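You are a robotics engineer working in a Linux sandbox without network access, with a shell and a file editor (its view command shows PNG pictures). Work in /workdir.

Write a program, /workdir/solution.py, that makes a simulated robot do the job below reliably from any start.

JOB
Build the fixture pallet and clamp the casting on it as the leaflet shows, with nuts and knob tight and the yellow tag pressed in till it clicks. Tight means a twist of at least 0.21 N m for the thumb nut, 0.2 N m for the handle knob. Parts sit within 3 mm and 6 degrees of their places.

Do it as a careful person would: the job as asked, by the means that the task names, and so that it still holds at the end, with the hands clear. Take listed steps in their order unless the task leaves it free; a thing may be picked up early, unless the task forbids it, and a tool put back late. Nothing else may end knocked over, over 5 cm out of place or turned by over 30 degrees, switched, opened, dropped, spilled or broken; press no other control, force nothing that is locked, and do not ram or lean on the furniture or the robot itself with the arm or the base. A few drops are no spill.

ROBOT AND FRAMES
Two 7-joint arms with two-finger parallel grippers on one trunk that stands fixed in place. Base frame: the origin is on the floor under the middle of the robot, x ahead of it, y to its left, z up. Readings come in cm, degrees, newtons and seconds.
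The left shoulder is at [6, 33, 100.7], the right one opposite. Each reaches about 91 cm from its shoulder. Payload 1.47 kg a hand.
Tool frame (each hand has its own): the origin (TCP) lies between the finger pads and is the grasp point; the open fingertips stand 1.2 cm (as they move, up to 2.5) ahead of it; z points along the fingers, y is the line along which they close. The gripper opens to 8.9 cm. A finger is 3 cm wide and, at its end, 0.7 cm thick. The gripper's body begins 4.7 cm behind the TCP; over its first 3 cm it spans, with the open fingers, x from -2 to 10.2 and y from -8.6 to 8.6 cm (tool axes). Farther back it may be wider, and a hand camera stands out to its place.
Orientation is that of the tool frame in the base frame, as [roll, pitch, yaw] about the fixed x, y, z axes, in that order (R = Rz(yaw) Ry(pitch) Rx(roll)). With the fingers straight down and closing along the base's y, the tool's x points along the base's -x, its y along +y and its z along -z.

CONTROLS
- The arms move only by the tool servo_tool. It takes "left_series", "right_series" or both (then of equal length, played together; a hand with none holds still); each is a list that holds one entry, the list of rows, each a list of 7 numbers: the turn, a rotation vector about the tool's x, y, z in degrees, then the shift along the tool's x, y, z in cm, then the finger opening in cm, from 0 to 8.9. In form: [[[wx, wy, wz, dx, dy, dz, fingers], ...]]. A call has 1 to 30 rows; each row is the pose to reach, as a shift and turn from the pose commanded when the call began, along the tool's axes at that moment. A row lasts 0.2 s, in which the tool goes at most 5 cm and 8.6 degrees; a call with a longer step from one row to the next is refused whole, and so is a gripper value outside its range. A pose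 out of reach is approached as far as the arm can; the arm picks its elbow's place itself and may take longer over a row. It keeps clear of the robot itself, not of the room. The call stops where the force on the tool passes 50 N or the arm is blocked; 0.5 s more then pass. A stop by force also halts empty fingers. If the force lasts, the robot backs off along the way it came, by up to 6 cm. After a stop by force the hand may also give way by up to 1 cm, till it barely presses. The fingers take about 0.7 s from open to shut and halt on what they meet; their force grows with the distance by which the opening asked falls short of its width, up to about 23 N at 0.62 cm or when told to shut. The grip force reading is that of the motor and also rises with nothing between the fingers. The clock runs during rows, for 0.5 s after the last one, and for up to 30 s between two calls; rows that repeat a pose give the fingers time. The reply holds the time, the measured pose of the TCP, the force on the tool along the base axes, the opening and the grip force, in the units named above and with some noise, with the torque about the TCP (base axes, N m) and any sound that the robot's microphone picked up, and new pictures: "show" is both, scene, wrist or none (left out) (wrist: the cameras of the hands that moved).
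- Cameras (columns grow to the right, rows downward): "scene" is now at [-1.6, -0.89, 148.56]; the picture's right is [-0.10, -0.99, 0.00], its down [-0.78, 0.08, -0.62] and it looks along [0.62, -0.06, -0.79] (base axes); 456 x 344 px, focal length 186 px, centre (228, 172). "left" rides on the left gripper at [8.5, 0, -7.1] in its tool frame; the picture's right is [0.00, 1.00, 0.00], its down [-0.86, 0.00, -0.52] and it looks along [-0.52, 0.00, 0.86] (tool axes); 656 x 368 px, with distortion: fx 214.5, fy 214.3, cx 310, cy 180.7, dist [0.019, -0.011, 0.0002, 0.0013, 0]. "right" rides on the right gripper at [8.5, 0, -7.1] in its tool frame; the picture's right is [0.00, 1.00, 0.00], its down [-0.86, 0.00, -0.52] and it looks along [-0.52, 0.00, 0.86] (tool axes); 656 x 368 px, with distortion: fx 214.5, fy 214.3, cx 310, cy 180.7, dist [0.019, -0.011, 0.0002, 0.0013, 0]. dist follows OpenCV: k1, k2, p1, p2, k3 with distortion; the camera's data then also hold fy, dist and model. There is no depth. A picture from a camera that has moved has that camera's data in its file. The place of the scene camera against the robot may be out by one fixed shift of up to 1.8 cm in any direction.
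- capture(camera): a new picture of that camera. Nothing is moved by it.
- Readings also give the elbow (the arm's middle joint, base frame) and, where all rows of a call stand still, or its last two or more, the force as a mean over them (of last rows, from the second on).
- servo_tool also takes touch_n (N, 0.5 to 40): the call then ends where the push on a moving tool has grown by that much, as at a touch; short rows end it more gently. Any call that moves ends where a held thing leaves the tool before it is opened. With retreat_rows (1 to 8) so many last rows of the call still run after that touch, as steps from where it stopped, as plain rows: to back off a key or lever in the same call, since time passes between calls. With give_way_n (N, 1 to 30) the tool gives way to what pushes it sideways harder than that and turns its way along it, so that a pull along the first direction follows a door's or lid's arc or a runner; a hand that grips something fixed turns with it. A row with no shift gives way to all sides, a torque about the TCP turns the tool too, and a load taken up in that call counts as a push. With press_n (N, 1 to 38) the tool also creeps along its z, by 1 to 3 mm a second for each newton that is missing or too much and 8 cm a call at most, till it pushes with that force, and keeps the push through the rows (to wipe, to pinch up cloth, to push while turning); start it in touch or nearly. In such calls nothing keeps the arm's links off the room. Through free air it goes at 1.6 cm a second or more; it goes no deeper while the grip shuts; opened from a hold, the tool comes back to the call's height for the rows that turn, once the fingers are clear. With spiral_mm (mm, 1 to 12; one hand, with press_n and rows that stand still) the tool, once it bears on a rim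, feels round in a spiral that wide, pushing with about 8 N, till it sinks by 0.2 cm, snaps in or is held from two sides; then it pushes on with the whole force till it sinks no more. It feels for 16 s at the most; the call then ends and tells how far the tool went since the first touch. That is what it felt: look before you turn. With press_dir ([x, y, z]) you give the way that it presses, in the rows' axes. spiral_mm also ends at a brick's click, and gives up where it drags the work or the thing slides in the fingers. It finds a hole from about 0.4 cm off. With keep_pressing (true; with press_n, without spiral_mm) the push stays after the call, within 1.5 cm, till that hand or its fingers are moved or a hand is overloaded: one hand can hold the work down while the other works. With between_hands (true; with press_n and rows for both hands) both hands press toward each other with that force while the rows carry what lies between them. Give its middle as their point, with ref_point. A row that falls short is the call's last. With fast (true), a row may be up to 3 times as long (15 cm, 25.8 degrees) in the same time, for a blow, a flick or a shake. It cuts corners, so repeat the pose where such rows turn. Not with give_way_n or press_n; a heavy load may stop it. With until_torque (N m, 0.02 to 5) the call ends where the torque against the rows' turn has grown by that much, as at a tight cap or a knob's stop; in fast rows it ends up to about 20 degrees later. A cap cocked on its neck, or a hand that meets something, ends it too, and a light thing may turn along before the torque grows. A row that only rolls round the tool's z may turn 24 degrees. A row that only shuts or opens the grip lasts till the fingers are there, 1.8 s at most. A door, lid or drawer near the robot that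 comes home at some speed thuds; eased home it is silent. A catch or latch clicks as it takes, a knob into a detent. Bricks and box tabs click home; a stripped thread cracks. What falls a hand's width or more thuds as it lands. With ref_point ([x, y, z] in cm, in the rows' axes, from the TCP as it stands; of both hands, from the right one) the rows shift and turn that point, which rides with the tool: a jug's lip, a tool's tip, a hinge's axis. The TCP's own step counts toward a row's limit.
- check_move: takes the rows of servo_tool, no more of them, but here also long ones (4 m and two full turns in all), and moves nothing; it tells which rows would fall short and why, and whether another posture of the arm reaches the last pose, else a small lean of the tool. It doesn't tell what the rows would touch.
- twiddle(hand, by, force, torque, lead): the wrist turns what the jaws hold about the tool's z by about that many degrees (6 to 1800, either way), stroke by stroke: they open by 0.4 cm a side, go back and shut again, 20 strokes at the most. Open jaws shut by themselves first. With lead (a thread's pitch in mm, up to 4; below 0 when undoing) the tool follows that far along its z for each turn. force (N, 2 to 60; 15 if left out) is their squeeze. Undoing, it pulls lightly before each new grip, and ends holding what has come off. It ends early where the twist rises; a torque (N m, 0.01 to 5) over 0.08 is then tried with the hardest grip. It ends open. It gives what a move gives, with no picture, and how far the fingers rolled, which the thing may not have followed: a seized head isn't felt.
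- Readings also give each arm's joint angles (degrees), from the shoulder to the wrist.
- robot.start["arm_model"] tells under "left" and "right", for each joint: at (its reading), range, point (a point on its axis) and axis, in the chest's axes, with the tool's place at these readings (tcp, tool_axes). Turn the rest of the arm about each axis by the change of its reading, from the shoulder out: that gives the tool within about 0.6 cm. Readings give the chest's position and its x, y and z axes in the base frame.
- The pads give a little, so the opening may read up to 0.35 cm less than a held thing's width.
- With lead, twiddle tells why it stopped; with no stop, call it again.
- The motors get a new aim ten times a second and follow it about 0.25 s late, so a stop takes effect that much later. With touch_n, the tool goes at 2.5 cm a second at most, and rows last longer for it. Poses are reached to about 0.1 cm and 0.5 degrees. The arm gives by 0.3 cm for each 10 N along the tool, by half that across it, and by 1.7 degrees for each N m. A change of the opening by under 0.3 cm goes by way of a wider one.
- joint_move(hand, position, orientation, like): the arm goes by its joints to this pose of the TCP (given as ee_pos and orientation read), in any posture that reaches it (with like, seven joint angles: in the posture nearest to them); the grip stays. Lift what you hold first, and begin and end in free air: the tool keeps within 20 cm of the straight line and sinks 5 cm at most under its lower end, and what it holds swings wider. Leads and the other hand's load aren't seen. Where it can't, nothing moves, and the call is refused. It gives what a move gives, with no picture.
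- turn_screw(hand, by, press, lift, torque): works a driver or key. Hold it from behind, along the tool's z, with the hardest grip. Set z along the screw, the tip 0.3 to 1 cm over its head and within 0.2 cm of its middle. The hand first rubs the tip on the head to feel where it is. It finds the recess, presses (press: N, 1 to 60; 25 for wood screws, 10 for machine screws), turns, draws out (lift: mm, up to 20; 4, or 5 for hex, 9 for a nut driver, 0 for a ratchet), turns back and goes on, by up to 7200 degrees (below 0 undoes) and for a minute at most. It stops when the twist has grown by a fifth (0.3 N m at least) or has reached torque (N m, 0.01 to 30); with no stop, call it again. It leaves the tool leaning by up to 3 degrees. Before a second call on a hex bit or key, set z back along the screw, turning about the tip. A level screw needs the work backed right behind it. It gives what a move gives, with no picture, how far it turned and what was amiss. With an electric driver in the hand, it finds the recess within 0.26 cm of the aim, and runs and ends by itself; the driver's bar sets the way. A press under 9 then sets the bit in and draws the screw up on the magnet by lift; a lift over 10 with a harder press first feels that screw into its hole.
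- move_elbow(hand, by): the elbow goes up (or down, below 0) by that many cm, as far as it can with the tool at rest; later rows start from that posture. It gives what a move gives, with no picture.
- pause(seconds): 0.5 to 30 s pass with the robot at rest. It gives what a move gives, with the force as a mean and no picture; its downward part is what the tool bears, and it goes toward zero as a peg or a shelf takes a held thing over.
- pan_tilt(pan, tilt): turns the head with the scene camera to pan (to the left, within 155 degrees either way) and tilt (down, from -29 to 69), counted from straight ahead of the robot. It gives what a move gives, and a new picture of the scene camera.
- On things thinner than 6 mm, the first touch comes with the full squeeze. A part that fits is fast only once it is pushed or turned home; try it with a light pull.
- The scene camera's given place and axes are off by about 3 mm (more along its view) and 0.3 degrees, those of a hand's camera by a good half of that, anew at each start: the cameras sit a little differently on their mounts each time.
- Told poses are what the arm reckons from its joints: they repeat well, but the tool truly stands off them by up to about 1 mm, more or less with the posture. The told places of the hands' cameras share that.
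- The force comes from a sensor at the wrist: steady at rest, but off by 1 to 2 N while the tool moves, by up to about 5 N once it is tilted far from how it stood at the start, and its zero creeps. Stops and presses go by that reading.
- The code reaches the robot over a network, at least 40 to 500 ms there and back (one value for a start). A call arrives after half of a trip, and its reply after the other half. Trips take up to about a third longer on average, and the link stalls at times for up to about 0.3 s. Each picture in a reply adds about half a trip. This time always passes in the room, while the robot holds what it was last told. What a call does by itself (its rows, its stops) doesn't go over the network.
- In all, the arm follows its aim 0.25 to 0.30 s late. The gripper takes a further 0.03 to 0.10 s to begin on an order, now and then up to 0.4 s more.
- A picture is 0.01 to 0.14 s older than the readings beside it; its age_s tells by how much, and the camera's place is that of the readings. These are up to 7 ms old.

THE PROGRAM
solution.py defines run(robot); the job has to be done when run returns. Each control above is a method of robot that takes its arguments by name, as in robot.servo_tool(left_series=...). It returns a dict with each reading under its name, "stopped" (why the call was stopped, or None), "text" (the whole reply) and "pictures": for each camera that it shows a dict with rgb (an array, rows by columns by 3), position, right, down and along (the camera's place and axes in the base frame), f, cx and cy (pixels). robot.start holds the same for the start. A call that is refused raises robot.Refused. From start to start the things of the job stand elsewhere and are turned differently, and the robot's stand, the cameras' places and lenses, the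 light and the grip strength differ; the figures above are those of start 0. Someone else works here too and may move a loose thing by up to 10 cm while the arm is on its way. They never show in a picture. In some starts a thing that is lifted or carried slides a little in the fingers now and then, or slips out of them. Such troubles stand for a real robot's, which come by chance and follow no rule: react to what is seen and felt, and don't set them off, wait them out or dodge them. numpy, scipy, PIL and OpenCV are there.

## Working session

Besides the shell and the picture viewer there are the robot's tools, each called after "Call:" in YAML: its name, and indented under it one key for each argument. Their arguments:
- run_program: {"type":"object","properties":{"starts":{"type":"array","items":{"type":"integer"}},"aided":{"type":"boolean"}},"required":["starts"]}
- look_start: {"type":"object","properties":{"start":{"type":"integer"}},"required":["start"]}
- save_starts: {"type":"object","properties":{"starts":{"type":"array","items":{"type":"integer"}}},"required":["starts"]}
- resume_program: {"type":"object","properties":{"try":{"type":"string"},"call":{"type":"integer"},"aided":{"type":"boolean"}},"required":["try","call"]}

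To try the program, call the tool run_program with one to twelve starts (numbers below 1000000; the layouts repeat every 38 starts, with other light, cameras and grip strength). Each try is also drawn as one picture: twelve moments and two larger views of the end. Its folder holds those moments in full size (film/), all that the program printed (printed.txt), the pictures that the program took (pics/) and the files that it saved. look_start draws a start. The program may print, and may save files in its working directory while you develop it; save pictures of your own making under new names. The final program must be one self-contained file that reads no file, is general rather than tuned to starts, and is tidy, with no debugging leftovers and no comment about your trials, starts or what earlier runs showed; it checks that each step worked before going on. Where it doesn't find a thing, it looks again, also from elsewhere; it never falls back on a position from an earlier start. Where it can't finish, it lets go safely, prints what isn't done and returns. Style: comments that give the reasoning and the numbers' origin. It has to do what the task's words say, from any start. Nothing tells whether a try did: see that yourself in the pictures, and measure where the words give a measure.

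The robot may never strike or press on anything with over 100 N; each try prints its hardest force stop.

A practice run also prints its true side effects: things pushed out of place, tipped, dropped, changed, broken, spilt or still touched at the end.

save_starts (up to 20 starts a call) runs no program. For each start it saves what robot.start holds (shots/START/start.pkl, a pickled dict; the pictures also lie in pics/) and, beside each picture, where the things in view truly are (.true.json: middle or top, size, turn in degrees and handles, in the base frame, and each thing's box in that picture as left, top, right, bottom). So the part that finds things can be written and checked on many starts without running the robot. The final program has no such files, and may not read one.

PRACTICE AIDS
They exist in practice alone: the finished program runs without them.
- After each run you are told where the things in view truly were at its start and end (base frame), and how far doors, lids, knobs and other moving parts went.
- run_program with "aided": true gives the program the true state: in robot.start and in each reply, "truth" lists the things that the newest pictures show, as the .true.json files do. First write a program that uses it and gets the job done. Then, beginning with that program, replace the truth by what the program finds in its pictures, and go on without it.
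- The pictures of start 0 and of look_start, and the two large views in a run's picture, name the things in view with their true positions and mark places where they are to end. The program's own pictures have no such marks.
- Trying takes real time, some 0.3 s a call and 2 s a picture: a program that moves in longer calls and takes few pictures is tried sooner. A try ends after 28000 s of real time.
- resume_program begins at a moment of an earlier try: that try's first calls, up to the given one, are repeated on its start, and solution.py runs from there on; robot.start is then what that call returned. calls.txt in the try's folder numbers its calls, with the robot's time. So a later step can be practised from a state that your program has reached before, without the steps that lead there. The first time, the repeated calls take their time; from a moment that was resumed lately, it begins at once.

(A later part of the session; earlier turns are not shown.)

```bash
cd /workdir && wc -l src/*.py && cat src/1_base.py src/2_shapes.py
```

```text
  112 src/1_base.py
  128 src/2_shapes.py
  206 src/3_vision.py
   84 src/4_world.py
  333 src/5_find.py
  192 src/6_arm.py
  232 src/7_plan.py
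  544 src/8_job.py
 1831 total
"""Builds the fixture pallet and clamps the casting on it, in the leaflet's order.

Lengths are in cm, angles in degrees and forces in N. A pose is a 4 x 4 matrix in the base frame.
"""
import functools
import itertools

import cv2
import numpy as np
from scipy.optimize import least_squares
from scipy.spatial.transform import Rotation, Slerp

# ---------------------------------------------------------------- geometry

X, Y, Z = np.eye(3)
TABLE = 74.0                        # height of the table top
CAMERA = np.array([8.5, 0, -7.1])   # a hand's camera in its tool frame
RANDOM = np.random.default_rng(0)


def unit(v):
    return v / (np.linalg.norm(v, axis=-1, keepdims=True) + 1e-9)


def turn(vector):
    """The rotation matrix (or matrices) for a rotation vector in degrees."""
    return Rotation.from_rotvec(vector, degrees=True).as_matrix()


def turn_of(matrix):
    return Rotation.from_matrix(matrix).as_rotvec(degrees=True)


def pose(place=(0, 0, 0), axes=np.eye(3)):
    """One pose, or a stack of them if places or axes are stacked."""
    place, axes = np.asarray(place, float), np.asarray(axes, float)
    T = np.zeros(np.broadcast_shapes(place.shape[:-1], axes.shape[:-2]) + (4, 4))
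    T[..., :3, :3], T[..., :3, 3], T[..., 3, 3] = axes, place, 1
    return T


def spin(axis, degrees):
    """A pose that only turns."""
    return pose(axes=turn(np.multiply.outer(degrees, axis)))


def inverse(T):
    return np.linalg.inv(T)


def apply(T, points):
    return np.asarray(points) @ np.swapaxes(T[..., :3, :3], -1, -2) + T[..., None, :3, 3]


def angle(a, b):
    return np.degrees(np.arccos(np.clip(np.sum(unit(a) * unit(b), -1), -1, 1)))


def bearing(v):
    return np.degrees(np.arctan2(v[..., 1], v[..., 0]))


def wrap(degrees, period=360):
    return (degrees + period / 2) % period - period / 2


def align(a, b):
    """The shortest rotation vector that takes direction a to b."""
    return unit(np.cross(a, b)) * angle(a, b)[..., None]


def grid(*axes):
    return np.stack(np.meshgrid(*axes, indexing='ij'), -1).reshape(-1, len(axes))


def span(low, high, step):
    return np.linspace(low, high, int(np.ceil((high - low) / step)) + 1)


def box_points(low, high, step):
    """Points on the faces of a box."""
    points = grid(*[span(a, b, step) for a, b in zip(low, high)])
    return points[(np.isclose(points, low) | np.isclose(points, high)).any(1)]


def circle(radius, z, count, x=0, y=0):
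    a = np.arange(count) * 2 * np.pi / count
    return np.c_[x + radius * np.cos(a), y + radius * np.sin(a), np.full(count, z)]


def fingertip(opening):
    """How far the fingertips stand ahead of the TCP: they swing on links 5.5 long, from 2.5 to 1.2."""
    return np.sqrt(5.5 ** 2 - ((opening - 1.7) / 2) ** 2) - 3.0


def gripper_boxes(opening):
    """The hand as boxes (low corner, high corner) in the tool frame, as the other hand's camera shows it."""
    g, t = opening / 2, fingertip(opening)
    finger = [((-1.2, g, t - 0.5), (1.2, g + 0.7, t)),              # the pad's end has cut corners
              ((-1.6, g, t - 1.1), (1.6, g + 0.7, t - 0.4)),
              ((-1.6, g, t - 4.4), (1.6, g + 1.25, t - 1.1)),
              ((-1.7, g, t - 5.6), (1.7, g + 2.7, t - 4.0)),        # knuckle and links
              ((-1.9, min(g, 1.5), -7.0), (1.9, g + 4.3, t - 5.6))]
    mirrored = [((a[0], -b[1], a[2]), (b[0], -a[1], b[2])) for a, b in finger]
    body = [((-2.3, -5.2, -7.7), (2.3, 5.2, -4.7)),
            ((-3.7, -5.2, -15.0), (3.7, 5.2, -7.7)),
            ((-6.0, -2.5, -15.0), (-3.7, 2.5, -8.4)),               # connector
            ((3.7, -2.5, -14.0), (6.8, 2.5, -9.2)),                 # bracket
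            ((6.8, -2.4, -12.3), (11.2, 2.4, -6.5)),                # camera
            ((-4.6, -4.6, -30.0), (4.6, 4.6, -15.0))]               # wrist
    return np.array(finger + mirrored + body)


# ---------------------------------------------------------------- the parts

class Shape:
    """A part's model, about the middle of its bounding box, with z as its axis.

    solids: cylinders (radius, bottom, top) and boxes ((half x, half y), bottom, top).
    rims: circles (radius, z) or (radius, z, x, y) that show as edges.
    inside: points that show the part's colour from any side.
    ball: (radius, z) of a sphere on the axis.  lines: straight edges other than those of the boxes.
    """

    def __init__(self, name, colour, solids, rims, inside, round=True, ball=None, lines=(), step=0.3):
        self.name, self.colour, self.solids, self.round, self.ball = name, colour, solids, round, ball
        self.inside = np.array(inside, float)
        lines, surface = list(lines), []
        for size, low, high in solids:
            if np.ndim(size):
                corners = grid((-size[0], size[0]), (-size[1], size[1]), (low, high))
                lines += [(a, b) for a, b in itertools.combinations(corners, 2) if (a != b).sum() == 1]
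                surface.append(box_points(corners[0], corners[-1], 0.8))
            else:
                # Seen from +x, as facing() arranges, a cylinder's sides lie at +-y.
                lines += [((0, y, low), (0, y, high)) for y in (-size, size) if round]
                surface += [circle(size, z, int(6 + 7 * size)) for z in span(low, high, 0.8)]
                surface += [circle(r, high, int(1 + 7 * r)) for r in np.arange(0, size, 0.9)]
        if ball:
            surface += [circle(ball[0] * np.cos(a), ball[1] + ball[0] * np.sin(a), 10) for a in (0, np.pi / 4, np.pi / 2)]
        self.surface = np.vstack(surface)
        self.radius = np.linalg.norm(self.surface, axis=1).max()
        self.low, self.high = self.surface[:, 2].min(), self.surface[:, 2].max()

        def ring(radius, middle, axes=np.eye(3)):
            points = circle(radius, 0, max(10, int(2 * np.pi * radius / step)))
            return np.c_[points @ axes.T + middle, np.cross(Z, points) @ axes.T * 2 * np.pi / len(points)]

        # Each row of an outline is a point and the short step along the edge that it stands for.
        edges = [ring(radius, (*(middle or (0, 0)), z)) for radius, z, *middle in rims]
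        for a, b in np.array(lines, float):
            n = int(np.ceil(np.linalg.norm(b - a) / step))
            edges.append([(*(a + (b - a) * (i + 0.5) / n), *((b - a) / n)) for i in range(n)])
        edges, outlines = np.vstack(edges), []
        for up, about in grid(np.arange(-90, 91, 6), [0] if round else np.arange(15, 360, 30)):
            towards = turn(Z * about) @ turn(Y * (90 - up))
            rows = np.vstack([edges, ring(ball[0], Z * ball[1], towards)]) if ball else edges
            rays = unit(20 * towards[:, 2] - rows[:, :3]) * np.geomspace(0.15, 6, 14)[:, None, None]
            outlines.append(rows[~self.holds(rows[:, :3] + rays, -0.07).any(0)])
        self.outlines = np.zeros((len(outlines), max(map(len, outlines)), 6), np.float32)
        for padded, rows in zip(self.outlines, outlines):
            padded[:len(rows)] = rows

    def holds(self, points, margin=0):
        """Which points, given in the part's frame, lie inside it."""
        x, y, z = np.moveaxis(points, -1, 0)
        radius = np.hypot(x, y)
        within = [(z > low - margin) & (z < high + margin) &
                  ((abs(x) < size[0] + margin) & (abs(y) < size[1] + margin) if np.ndim(size) else radius < size + margin)
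                  for size, low, high in self.solids]
        return np.any(within + ([np.hypot(radius, z - self.ball[1]) < self.ball[0] + margin] if self.ball else []), 0)

    def facing(self, poses, eye):
        """The poses, with round parts turned to face the eye, and which of the outlines shows from there."""
        local = np.einsum('nij,ni->nj', poses[:, :3, :3], eye - poses[:, :3, 3])
        up = np.round((180 - angle(local, Z)) / 6).astype(int)
        if not self.round:
            return poses, 12 * up + (bearing(local) // 30).astype(int) % 12
        (c, s), turned = unit(local[:, :2] + 1e-6).T[..., None], poses.copy()
        turned[..., 0], turned[..., 1] = c * poses[..., 0] + s * poses[..., 1], c * poses[..., 1] - s * poses[..., 0]
        return turned, up


def rings(radius, *heights):
    return np.vstack([circle(radius, z, 6) for z in heights])


# Colours by log red/green, log blue/green and log brightness against the table. The bounds are wide,
# since cast and exposure differ from picture to picture.
COLOURS = {
    'red': lambda r, b, v: ramp(r, 0.5, 0.8) * ramp(b, -0.5, -0.35),
    'orange': lambda r, b, v: ramp(r, 0.3, 0.5) * ramp(-b, 0.15, 0.3),
    'yellow': lambda r, b, v: ramp(-b, 0.35, 0.7) * ramp(-r, -0.45, -0.3),
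    'brass': lambda r, b, v: ramp(-b, 0.15, 0.35) * ramp(b, -1.15, -0.8) * ramp(-r, -0.45, -0.3),
    'olive': lambda r, b, v: ramp(-b, 0.02, 0.09) * ramp(-v, -0.15, 0.05) * ramp(b, -0.45, -0.3),
    'blue': lambda r, b, v: ramp(b - r, 0.3, 0.55),
    'dark': lambda r, b, v: ramp(-v, 0.35, 0.7),
    'steel': lambda r, b, v: ramp(r - b, -0.9, -0.6) * ramp(b - r, -0.6, -0.35) * ramp(v, -1.2, -0.85),
    'light': lambda r, b, v: ramp(-abs(b - r), -0.45, -0.25) * ramp(v, -0.6, -0.3),
}
BRIGHT = ('red', 'orange', 'yellow', 'brass')

# Sizes as measured with the hand cameras and the finger gap.
POST = Shape('rest post', 'steel', [(1.05, -2.2, 3.3), (0.58, -3.3, -2.2)],
             [(1.0, 3.28), (1.12, -2.15), (0.55, -3.3)], rings(0.4, -1.2, 0.6, 2.4, 3.2))
TAG = Shape('tag', 'yellow', [(1.2, -0.25, 0.85), (0.8, -0.85, -0.25)], [(1.15, 0.83), (1.17, -0.25), (0.78, -0.85)],
            np.vstack([rings(0.7, 0.4), rings(0.1, 0.7)]), step=0.2)
DATUM = Shape('datum ball', 'dark', [(0.9, -1.6, -0.1), (0.56, -2.7, -1.6), (0.3, -0.1, 1.0)],
              [(0.88, -0.1), (0.88, -1.6), (0.55, -2.68)], rings(0.45, -1.5, -0.9), ball=(0.87, 1.82), step=0.2)
PILLAR = Shape('centre pillar', 'red', [(1.78, -2.3, 2.3)],
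               [(r, z) for r in (1.77, 0.46) for z in (-2.28, 2.28)], rings(1.3, -1.8, 0, 1.8))
SPIGOT = Shape('locating spigot', 'light', [(3.95, -1.45, -0.3), (3.5, -0.3, 0.2), (1.7, 0.2, 1.45)],
               [(3.95, -1.45), (3.93, -0.32), (3.5, 0.2), (1.7, 0.2), (1.62, 1.42), (0.37, 1.42), (0.4, -1.45)],
               rings(2.6, 0), step=0.45)
NUT = Shape('thumb nut', 'brass', [(1.38, -0.2, 0.8), (0.82, -0.8, -0.2)],
            [(1.35, 0.72), (1.35, -0.17), (0.8, -0.78), (0.43, 0.76), (0.43, -0.78)],
            np.vstack([rings(1.05, 0.05, 0.55), rings(0.55, -0.55)]), step=0.22)
BLOCK = Shape('handle block', 'olive', [((4.7, 2.4), -1.1, 1.1)],
              [(0.48, z, x, 0) for x in (-3.2, 0, 3.2) for z in (-1.08, 1.08)],
              grid((-4, -1.6, 1.6, 4), (-1.6, 1.6), [0.5]), round=False, step=0.45)
KNOB = Shape('handle knob', 'steel', [(1.35, -0.2, 1.15), (1.0, 1.15, 1.55), (0.92, -1.55, -0.2)],
             [(1.0, 1.52), (1.33, 1.13), (1.32, -0.18), (0.92, -1.55)], rings(0.6, 1.0), step=0.22)
SLEEVE = Shape('clamp sleeve', 'steel', [(0.9, -4.45, 4.45)],
               [(r, z) for r in (0.89, 0.44) for z in (-4.43, 4.43)], rings(0.4, -3, 0, 2.5))
LUGS = circle(10.3, 1.7, 10)
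CASTING = Shape('casting', 'light', [(9.4, -1.7, -1.2)],
                [(10.0, 1.7), (9.1, 1.7), (4.0, -0.8), (4.72, -0.8)] + [(0.28, 1.7, x, y) for x, y, _ in LUGS],
                rings(6.5, -1), round=False, step=0.6)
FINGER = Shape('clamp finger', 'orange', [((2.4, 0.9), -0.5, 0.5)], [(0.45, z, -1.1, 0) for z in (-0.5, 0.5)],
               grid((-2.0, 0, 1, 2.0), (-0.5, 0.5), [0]), round=False, step=0.22)
WASHER = Shape('clamp washer', 'steel', [(1.15, -0.25, 0.25)],
               [(r, z) for r in (1.14, 0.48) for z in (-0.25, 0.25)], rings(0.8, 0), step=0.2)

RACK_HOLES = np.array([[12, 10.5], [4.5, 10.5], [4.5, 3.5], [4.5, -3.5], [4.5, -10.5], [-3, -10.5]])
RACK_PINS = grid((-11.5, 12), (-3.5, -10.5))
RACK = Shape('rack', 'blue', [((15.5, 13.5), -0.8, 0.8)], [(0.72, 0.8, x, y) for x, y in RACK_HOLES],
             grid(span(-14, 14, 4), span(-12, 12, 4), [0.8]), round=False, step=1.0)
LEAFLET = Shape('leaflet', 'light', [((15.4, 21), -0.05, 0.05)], [],
                grid((-14.5, -4.8, 13), span(-20.5, 20.5, 4), [0]), round=False, step=1.5)
```

```bash
cd /workdir && cat src/3_vision.py src/4_world.py
```

```text
# ---------------------------------------------------------------- pictures

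def ramp(value, low, high):
    return np.clip((value - low) / (high - low), 0, 1)


def blur(image, sigma):
    return cv2.GaussianBlur(image, (0, 0), sigma)


def sample(image, u, v):
    return cv2.remap(image, u.astype(np.float32), v.astype(np.float32), cv2.INTER_LINEAR)


def edge_field(image):
    """Edge strength and direction as a vector at twice the angle, so that dark-on-light equals light-on-dark.

    It is divided by the contrast nearby: faint steel on the grey table then counts like orange on blue.
    """
    dx, dy = (cv2.Scharr(image, -1, *d, scale=1 / 32) for d in ((1, 0), (0, 1)))
    xx, xy, yy = ((a * b).sum(2) for a, b in ((dx, dx), (dx, dy), (dy, dy)))
    contrast = blur(xx + yy, 2.5) + 3 * np.median((xx + yy)[::4, ::4]) + 0.5
    return np.dstack([xx - yy, 2 * xy]) / (2 * contrast[..., None])


class View:
    """One picture, freed of distortion, with its camera's pose and the maps that shapes are matched against."""

    def __init__(self, picture, mount=None, opening=None):
        self.K = np.array([[picture['f'], 0, picture['cx']], [0, picture.get('fy', picture['f']), picture['cy']],
                           [0, 0, 1.]])
        size = picture['rgb'].shape[1::-1]
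        maps = cv2.initUndistortRectifyMap(self.K, np.array(picture.get('dist', [0] * 5), float), None, self.K,
                                           size, cv2.CV_32FC1)
        self.rgb = cv2.remap(np.asarray(picture['rgb']), *maps, cv2.INTER_CUBIC, borderMode=cv2.BORDER_REPLICATE)
        self.told = pose(picture['position'], np.transpose([picture['right'], picture['down'], picture['along']]))
        self.mount = np.eye(4) if mount is None else mount
        free = np.zeros(size[::-1], np.uint8)
        free[3:-3, 3:-3] = 1
        if opening is not None:
            free[-24:] = 0          # the gripper's body
            self.hide_fingers(free, opening)
        self.free = self.open = free      # free of the gripper; and also of tall things in the way

    @property
    def pose(self):
        return self.told @ self.mount

    @property
    def eye(self):
        return self.pose[:3, 3]

    def hide_fingers(self, free, opening):
        axes = np.array([[0, 1, 0], [-0.857, 0, -0.515], [-0.515, 0, 0.857]])   # the camera in the tool frame
        for low, high in gripper_boxes(opening)[:10]:
            q = (grid(*zip(low, high)) - CAMERA) @ axes.T @ self.K.T
            cv2.fillConvexPoly(free, cv2.convexHull(np.round(q[:, :2] / q[:, 2:]).astype(np.int32)), 0)
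        free[:] = cv2.erode(free, np.ones((7, 7), np.uint8))

    def project(self, points, T=None):
        """Column, row and depth of points given in the base frame, or in the frames T."""
        M = (self.K @ inverse(self.pose)[:3] @ (np.eye(4) if T is None else T)).astype(np.float32)
        q = M[..., :3] @ np.swapaxes(np.asarray(points, np.float32), -1, -2) + M[..., 3:]
        depth = np.maximum(q[..., 2, :], 0.1)
        return q[..., 0, :] / depth, q[..., 1, :] / depth, depth

    def sees(self, points):
        u, v, depth = self.project(np.reshape(points, (-1, 3)))
        rows, columns = self.free.shape
        return (depth > 3) & (self.open[np.clip(v, 0, rows - 1).astype(int), np.clip(u, 0, columns - 1).astype(int)] > 0)

    def hide(self, bodies):
        self.open = self.free.copy()
        for points in bodies:
            u, v, depth = self.project(points)
            if depth.min() > 2:
                outline = cv2.convexHull(np.c_[u, v].astype(np.int32))
                cv2.fillConvexPoly(self.open, outline, 0)
                cv2.polylines(self.open, [outline], True, 0, 5)

    def from_above(self, middle, half, scale):
        """Grey picture of a level square round middle; rows run along x and columns along y."""
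        a = np.arange(-int(half * scale), int(half * scale) + 1) / scale
        u, v, _ = self.project(grid(a, a, [0]) + middle)
        return sample(self.rgb, u.reshape(len(a), -1), v.reshape(len(a), -1)).astype(np.float32).mean(2)

    # Each map takes up to 3 MB, so only about as many are kept as one search of the table's 18 pictures needs.

    @functools.lru_cache(60)
    def edges(self, softness, coloured):
        """The edges and whether a pixel is free. For coloured parts edges of hue count too: they know neither shadow nor glare."""
        if softness:
            gain = np.float32([np.hypot(1, softness / 1.1)] * 2 + [1])      # makes up for what the blur takes
            return blur(self.edges(0, coloured), softness) * gain
        field = edge_field(blur(self.rgb.astype(np.float32), 0.7))
        if coloured:
            field = 0.7 * field + 0.4 * edge_field(blur(self.balanced()[..., :2] * 150, 0.7))
        return np.dstack([field * self.free[..., None], self.free]).astype(np.float32)

    @functools.lru_cache(20)
    def balanced(self):
        """Log red/green, log blue/green and log brightness, each against the grey of the surroundings."""
        r, g, b = cv2.split(np.log(blur(self.rgb.astype(np.float32), 0.7) + 8))
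        planes = np.dstack([r - g, b - g, np.maximum(r, np.maximum(g, b))])
        some = planes[::4, ::4][self.free[::4, ::4] > 0]
        grey = some[(np.abs(some[:, 0] - some[:, 1]) < 0.4) & (some[:, 2] > 4.5)]
        return planes - (np.median(grey, 0) if len(grey) > 200 else np.float32([0, 0, 5.1]))

    @functools.lru_cache(20)
    def colour(self, name):
        """How well each pixel fits a colour, 0 to 1, paired with whether it is free of the gripper."""
        return np.dstack([COLOURS[name](*cv2.split(self.balanced())) * self.free, self.free]).astype(np.float32)

    @functools.lru_cache(20)
    def redness(self):
        return np.dstack([blur(self.balanced()[..., 0], 1.0), self.free]).astype(np.float32)

    def busy(self):
        """The density of edges round each pixel."""
        return blur(np.linalg.norm(self.edges(1.5, False)[..., :2], axis=2) ** 2, 6)

    def around(self, name):
        """The share of a colour and the density of edges round each pixel, and whether it is free."""
        return np.dstack([blur(self.colour(name)[..., 0], 3), self.busy, self.free]).astype(np.float32)


def match(shape, poses, views, softness=0, thin=1):
    """For each pose: how well the shape's outline lies on edges, how well its colour fits, and the pixels of outline seen."""
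    sums = np.zeros((4, len(poses)))
    for view in views:
        shown = np.flatnonzero(view.sees(poses[:, :3, 3])) if len(poses) > 500 else np.arange(len(poses))
        for chunk in np.array_split(shown, len(shown) // 1000 + 1) if len(shown) else []:
            T, which = shape.facing(poses[chunk], view.eye)
            edges = shape.outlines[which, ::thin]
            u, v, depth = view.project(edges[..., :3], T)
            du, dv, _ = view.project(edges[..., :3] + edges[..., 3:], T)
            du, dv = du - u, dv - v
            length = np.hypot(du, dv) + 1e-6
            found = sample(view.edges(softness, shape.colour in BRIGHT), u, v)
            weight = length * thin * (depth > 3)
            along = (found[..., 0] * (dv * dv - du * du) - found[..., 1] * 2 * du * dv) / length ** 2
            sums[:2, chunk] += (weight * along).sum(1), (weight * found[..., 2]).sum(1)
            u, v, depth = view.project(shape.inside, T)
            sums[2:, chunk] += (sample(view.colour(shape.colour), u, v) / depth[..., None]).sum(1).T
    # The added 30 pixels of outline keep a scrap at the picture's border from scoring high.
    return sums[0] / (sums[1] + 30), sums[2] / (sums[3] + 1e-6), sums[1]


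def warmth(shape, poses, views):
    """How clearly a lying steel bar stands out on both sides.

    Its outline drowns in its own shadow and glare, but it mirrors the room and so is some 3 % redder than the table.
    """
    radius, low, high = shape.solids[0]
    points = grid([0], np.array([-1.6, -0.45, 0.45, 1.6]) * radius, np.linspace(low + 0.3, high - 0.3, 6))
    sums = np.zeros((2, len(poses)))
    for view in views:
        shown = np.flatnonzero(view.sees(poses[:, :3, 3]))
        for chunk in np.array_split(shown, len(shown) // 5000 + 1) if len(shown) else []:
            u, v, depth = view.project(points, shape.facing(poses[chunk], view.eye)[0])
            red, free = np.moveaxis(sample(view.redness(), u, v).reshape(-1, 4, 6, 2), -1, 0)
            sides = np.clip((red[:, 1:3].mean(1, keepdims=True) - red[:, ::3]) / 0.025, -0.5, 1)
            weight = free.min(1) / depth.mean(1, keepdims=True)
            sums[:, chunk] += (weight * (sides.mean(1) + sides.min(1)) / 2).sum(1), weight.sum(1)
    return sums[0] / (sums[1] + 0.05)


def merit(shape, poses, views, softness=0, thin=1, held=False):
    """About 0.5 to 0.9 for a part that is really there, and up to 0.35 for chance."""
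    edge, colour, _ = match(shape, poses, views, softness, thin)
    score = edge + 0.6 * (np.minimum(colour, 0.85) - 0.85)
    if shape in (POST, SLEEVE) and abs(poses[0, 2, 2]) < 0.6 and not held:
        score += 0.5 * (warmth(shape, poses, views) - 0.35)
    return score


def fit(shape, start, views, reach, axes=np.eye(3), rounds=7, cost=None, held=False):
    """The best pose near start, by cross-entropy search, and its merit.

    reach holds the spreads of shift and turn along the given axes; a zero keeps that freedom fixed.
    cost gives a penalty for poses that are unlikely.
    """
    reach = np.array(reach, float)
    loose = np.flatnonzero(reach)
    mean, spread = np.zeros(len(loose)), np.diag(reach[loose] ** 2)
    pixel = min(np.linalg.norm(v.eye - start[:3, 3]) / v.K[0, 0] for v in views)
    lever = np.array([1, 1, 1] + [np.radians(shape.radius) * 0.6] * 3)[loose] / pixel

    def moved(steps):
        full = np.zeros((len(steps), 6))
        full[:, loose] = steps
        return pose(start[:3, 3] + full[:, :3] @ axes.T, turn(full[:, 3:] @ axes.T) @ start[:3, :3])

    for left in range(rounds, 0, -1):
        pixels = np.sqrt(np.mean(np.diag(spread) * lever ** 2))
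        softness = 0 if left < 3 or pixels < 1.5 else 1.5 if pixels < 4 else 3
        steps = RANDOM.multivariate_normal(mean, spread, 30 * len(loose))
        poses = moved(steps)
        score = merit(shape, poses, views, softness, 2 if softness else 1, held) - (cost(poses) if cost else 0)
        best = steps[np.argsort(-score)[:4 * len(loose)]]
        mean, spread = best.mean(0), 0.15 * spread + np.cov(best.T, bias=True)
    best = moved([mean])
    return best[0], merit(shape, best, views, held=held)[0] - (cost(best)[0] if cost else 0)


# ---------------------------------------------------------------- the pallet

PLATE = 77.2        # height of the pallet's top
# The bushes in the pallet's frame (x away from the robot), with the radii of their bright rings.
BUSHES = np.array([[7.4, 4.0, 0], [7.4, -4.0, 0], [-7.4, 4.0, 0], [-7.4, -4.0, 0], [10.6, -6.6, 0], [-10.4, 6.2, 0]])
BUSH_RINGS = [(0.62, 1.03)] * 5 + [(0.85, 1.25)]


def peak(score):
    """Where a map is highest, to a fraction of a cell, counted from its middle; None if on its border."""
    i, j = np.unravel_index(score.argmax(), score.shape)
    if not (0 < i < score.shape[0] - 1 and 0 < j < score.shape[1] - 1):
        return None
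    shift = [0.5 * (a - c) / (a - 2 * b + c - 1e-9) for a, b, c in (score[i - 1:i + 2, j], score[i, j - 1:j + 2])]
    return np.array([i, j]) + shift - (np.array(score.shape) - 1) / 2


def rough_pallet(scene):
    """The pallet within about 3 cm, as the dark plate with its tongue in the head's picture."""
    middle = np.array([60, 5, PLATE])
    template = np.ones((82, 47), np.float32)        # 2 cells a cm, centred on the plate
    template[16:66, 6:41] = template[5:16, 14:33] = 0
    score = cv2.matchTemplate(np.log(scene.from_above(middle, 48, 2) + 10), template[:72], cv2.TM_CCOEFF_NORMED)
    found = peak(score)
    if found is None or score.max() < 0.5:
        return None
    return pose(middle + np.r_[found / 2 + (2.5, 0), 0])


def sight_bushes(view, pallet, slack):
    """The pixels of the bushes that show whole within slack of where they are expected."""
    sightings = []
    for k, place in enumerate(apply(pallet, BUSHES)):
        if view.sees(place + circle(1.6, 0, 6)).all() and angle(view.eye - place, Z) < 58:
            inner, outer = BUSH_RINGS[k]
            a = np.arange(-int(12 * outer + 5), int(12 * outer + 5) + 1) / 12
            radius = np.hypot(*np.meshgrid(a, a))
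            template = blur(((radius > inner) & (radius < outer)).astype(np.float32), 1.2)
            score = cv2.matchTemplate(view.from_above(place, outer + 0.45 + slack, 12), template, cv2.TM_CCOEFF_NORMED)
            found = peak(score)
            if found is not None and score.max() > 0.8:
                u, v, _ = view.project([place + np.r_[found / 12, 0]])
                sightings.append((k, u[0], v[0]))
    return sightings


def small(step):
    """A pose from a shift and a turn."""
    return pose(step[:3], turn(step[3:6]))


def calibrate(views, pallet):
    """Finds the pallet and how each camera truly sits on its hand, from the bushes seen at many turns of the wrists.

    views maps each hand to its views, which get the corrected mounts. Returns the pallet, what each arm's own
    error adds to its place, and the number of sightings by the worse camera.
    """
    def unpack(v):
        return pose(pallet[:3, 3] + v[:3], turn(Z * v[3]) @ pallet[:3, :3]), v[4:16].reshape(2, 6), v[16:].reshape(2, 3)

    def misses(v):
        place, mounts, errors = unpack(v)
        # The cameras are off by about 0.2 cm and 0.2 degrees, the arms by up to 0.1 cm, a sighting by 0.3 pixels.
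        rows = [v[4:16] / 0.2, v[16:] / 0.06, [(place[2, 3] - PLATE) / 0.03]]
        for side, mount, error in zip(views, mounts, errors):
            for view, sightings in seen[side]:
                view.mount = small(mount)
                u, w, _ = view.project(apply(place, BUSHES[sightings[:, 0].astype(int)]) + error)
                rows += [(u - sightings[:, 1]) / 0.3, (w - sightings[:, 2]) / 0.3]
        return np.concatenate(rows)

    # Bushes lie 3.7 cm apart at the least, so first try starts that are near enough not to mix them up.
    starts = [pose(np.r_[shift, 0]) @ pallet for shift in grid((-3, -1.5, 0, 1.5, 3), (-1.5, 0, 1.5))]
    pallet = max(starts, key=lambda T: sum(len(sight_bushes(v, T, 1.1)) for side in views for v in views[side]))
    for slack in (1.3, 0.4):
        seen = {side: [(v, np.array(s)) for v in views[side] if (s := sight_bushes(v, pallet, slack))] for side in views}
        result = least_squares(lambda v: misses(v - 10), np.full(22, 10.), loss='soft_l1', diff_step=1e-3)
        pallet, mounts, errors = unpack(result.x - 10)
        for side, mount in zip(views, mounts):
            for view in views[side]:
                view.mount = small(mount)
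    return pallet, dict(zip(views, errors)), min(sum(len(s) for _, s in seen[side]) for side in views)
```

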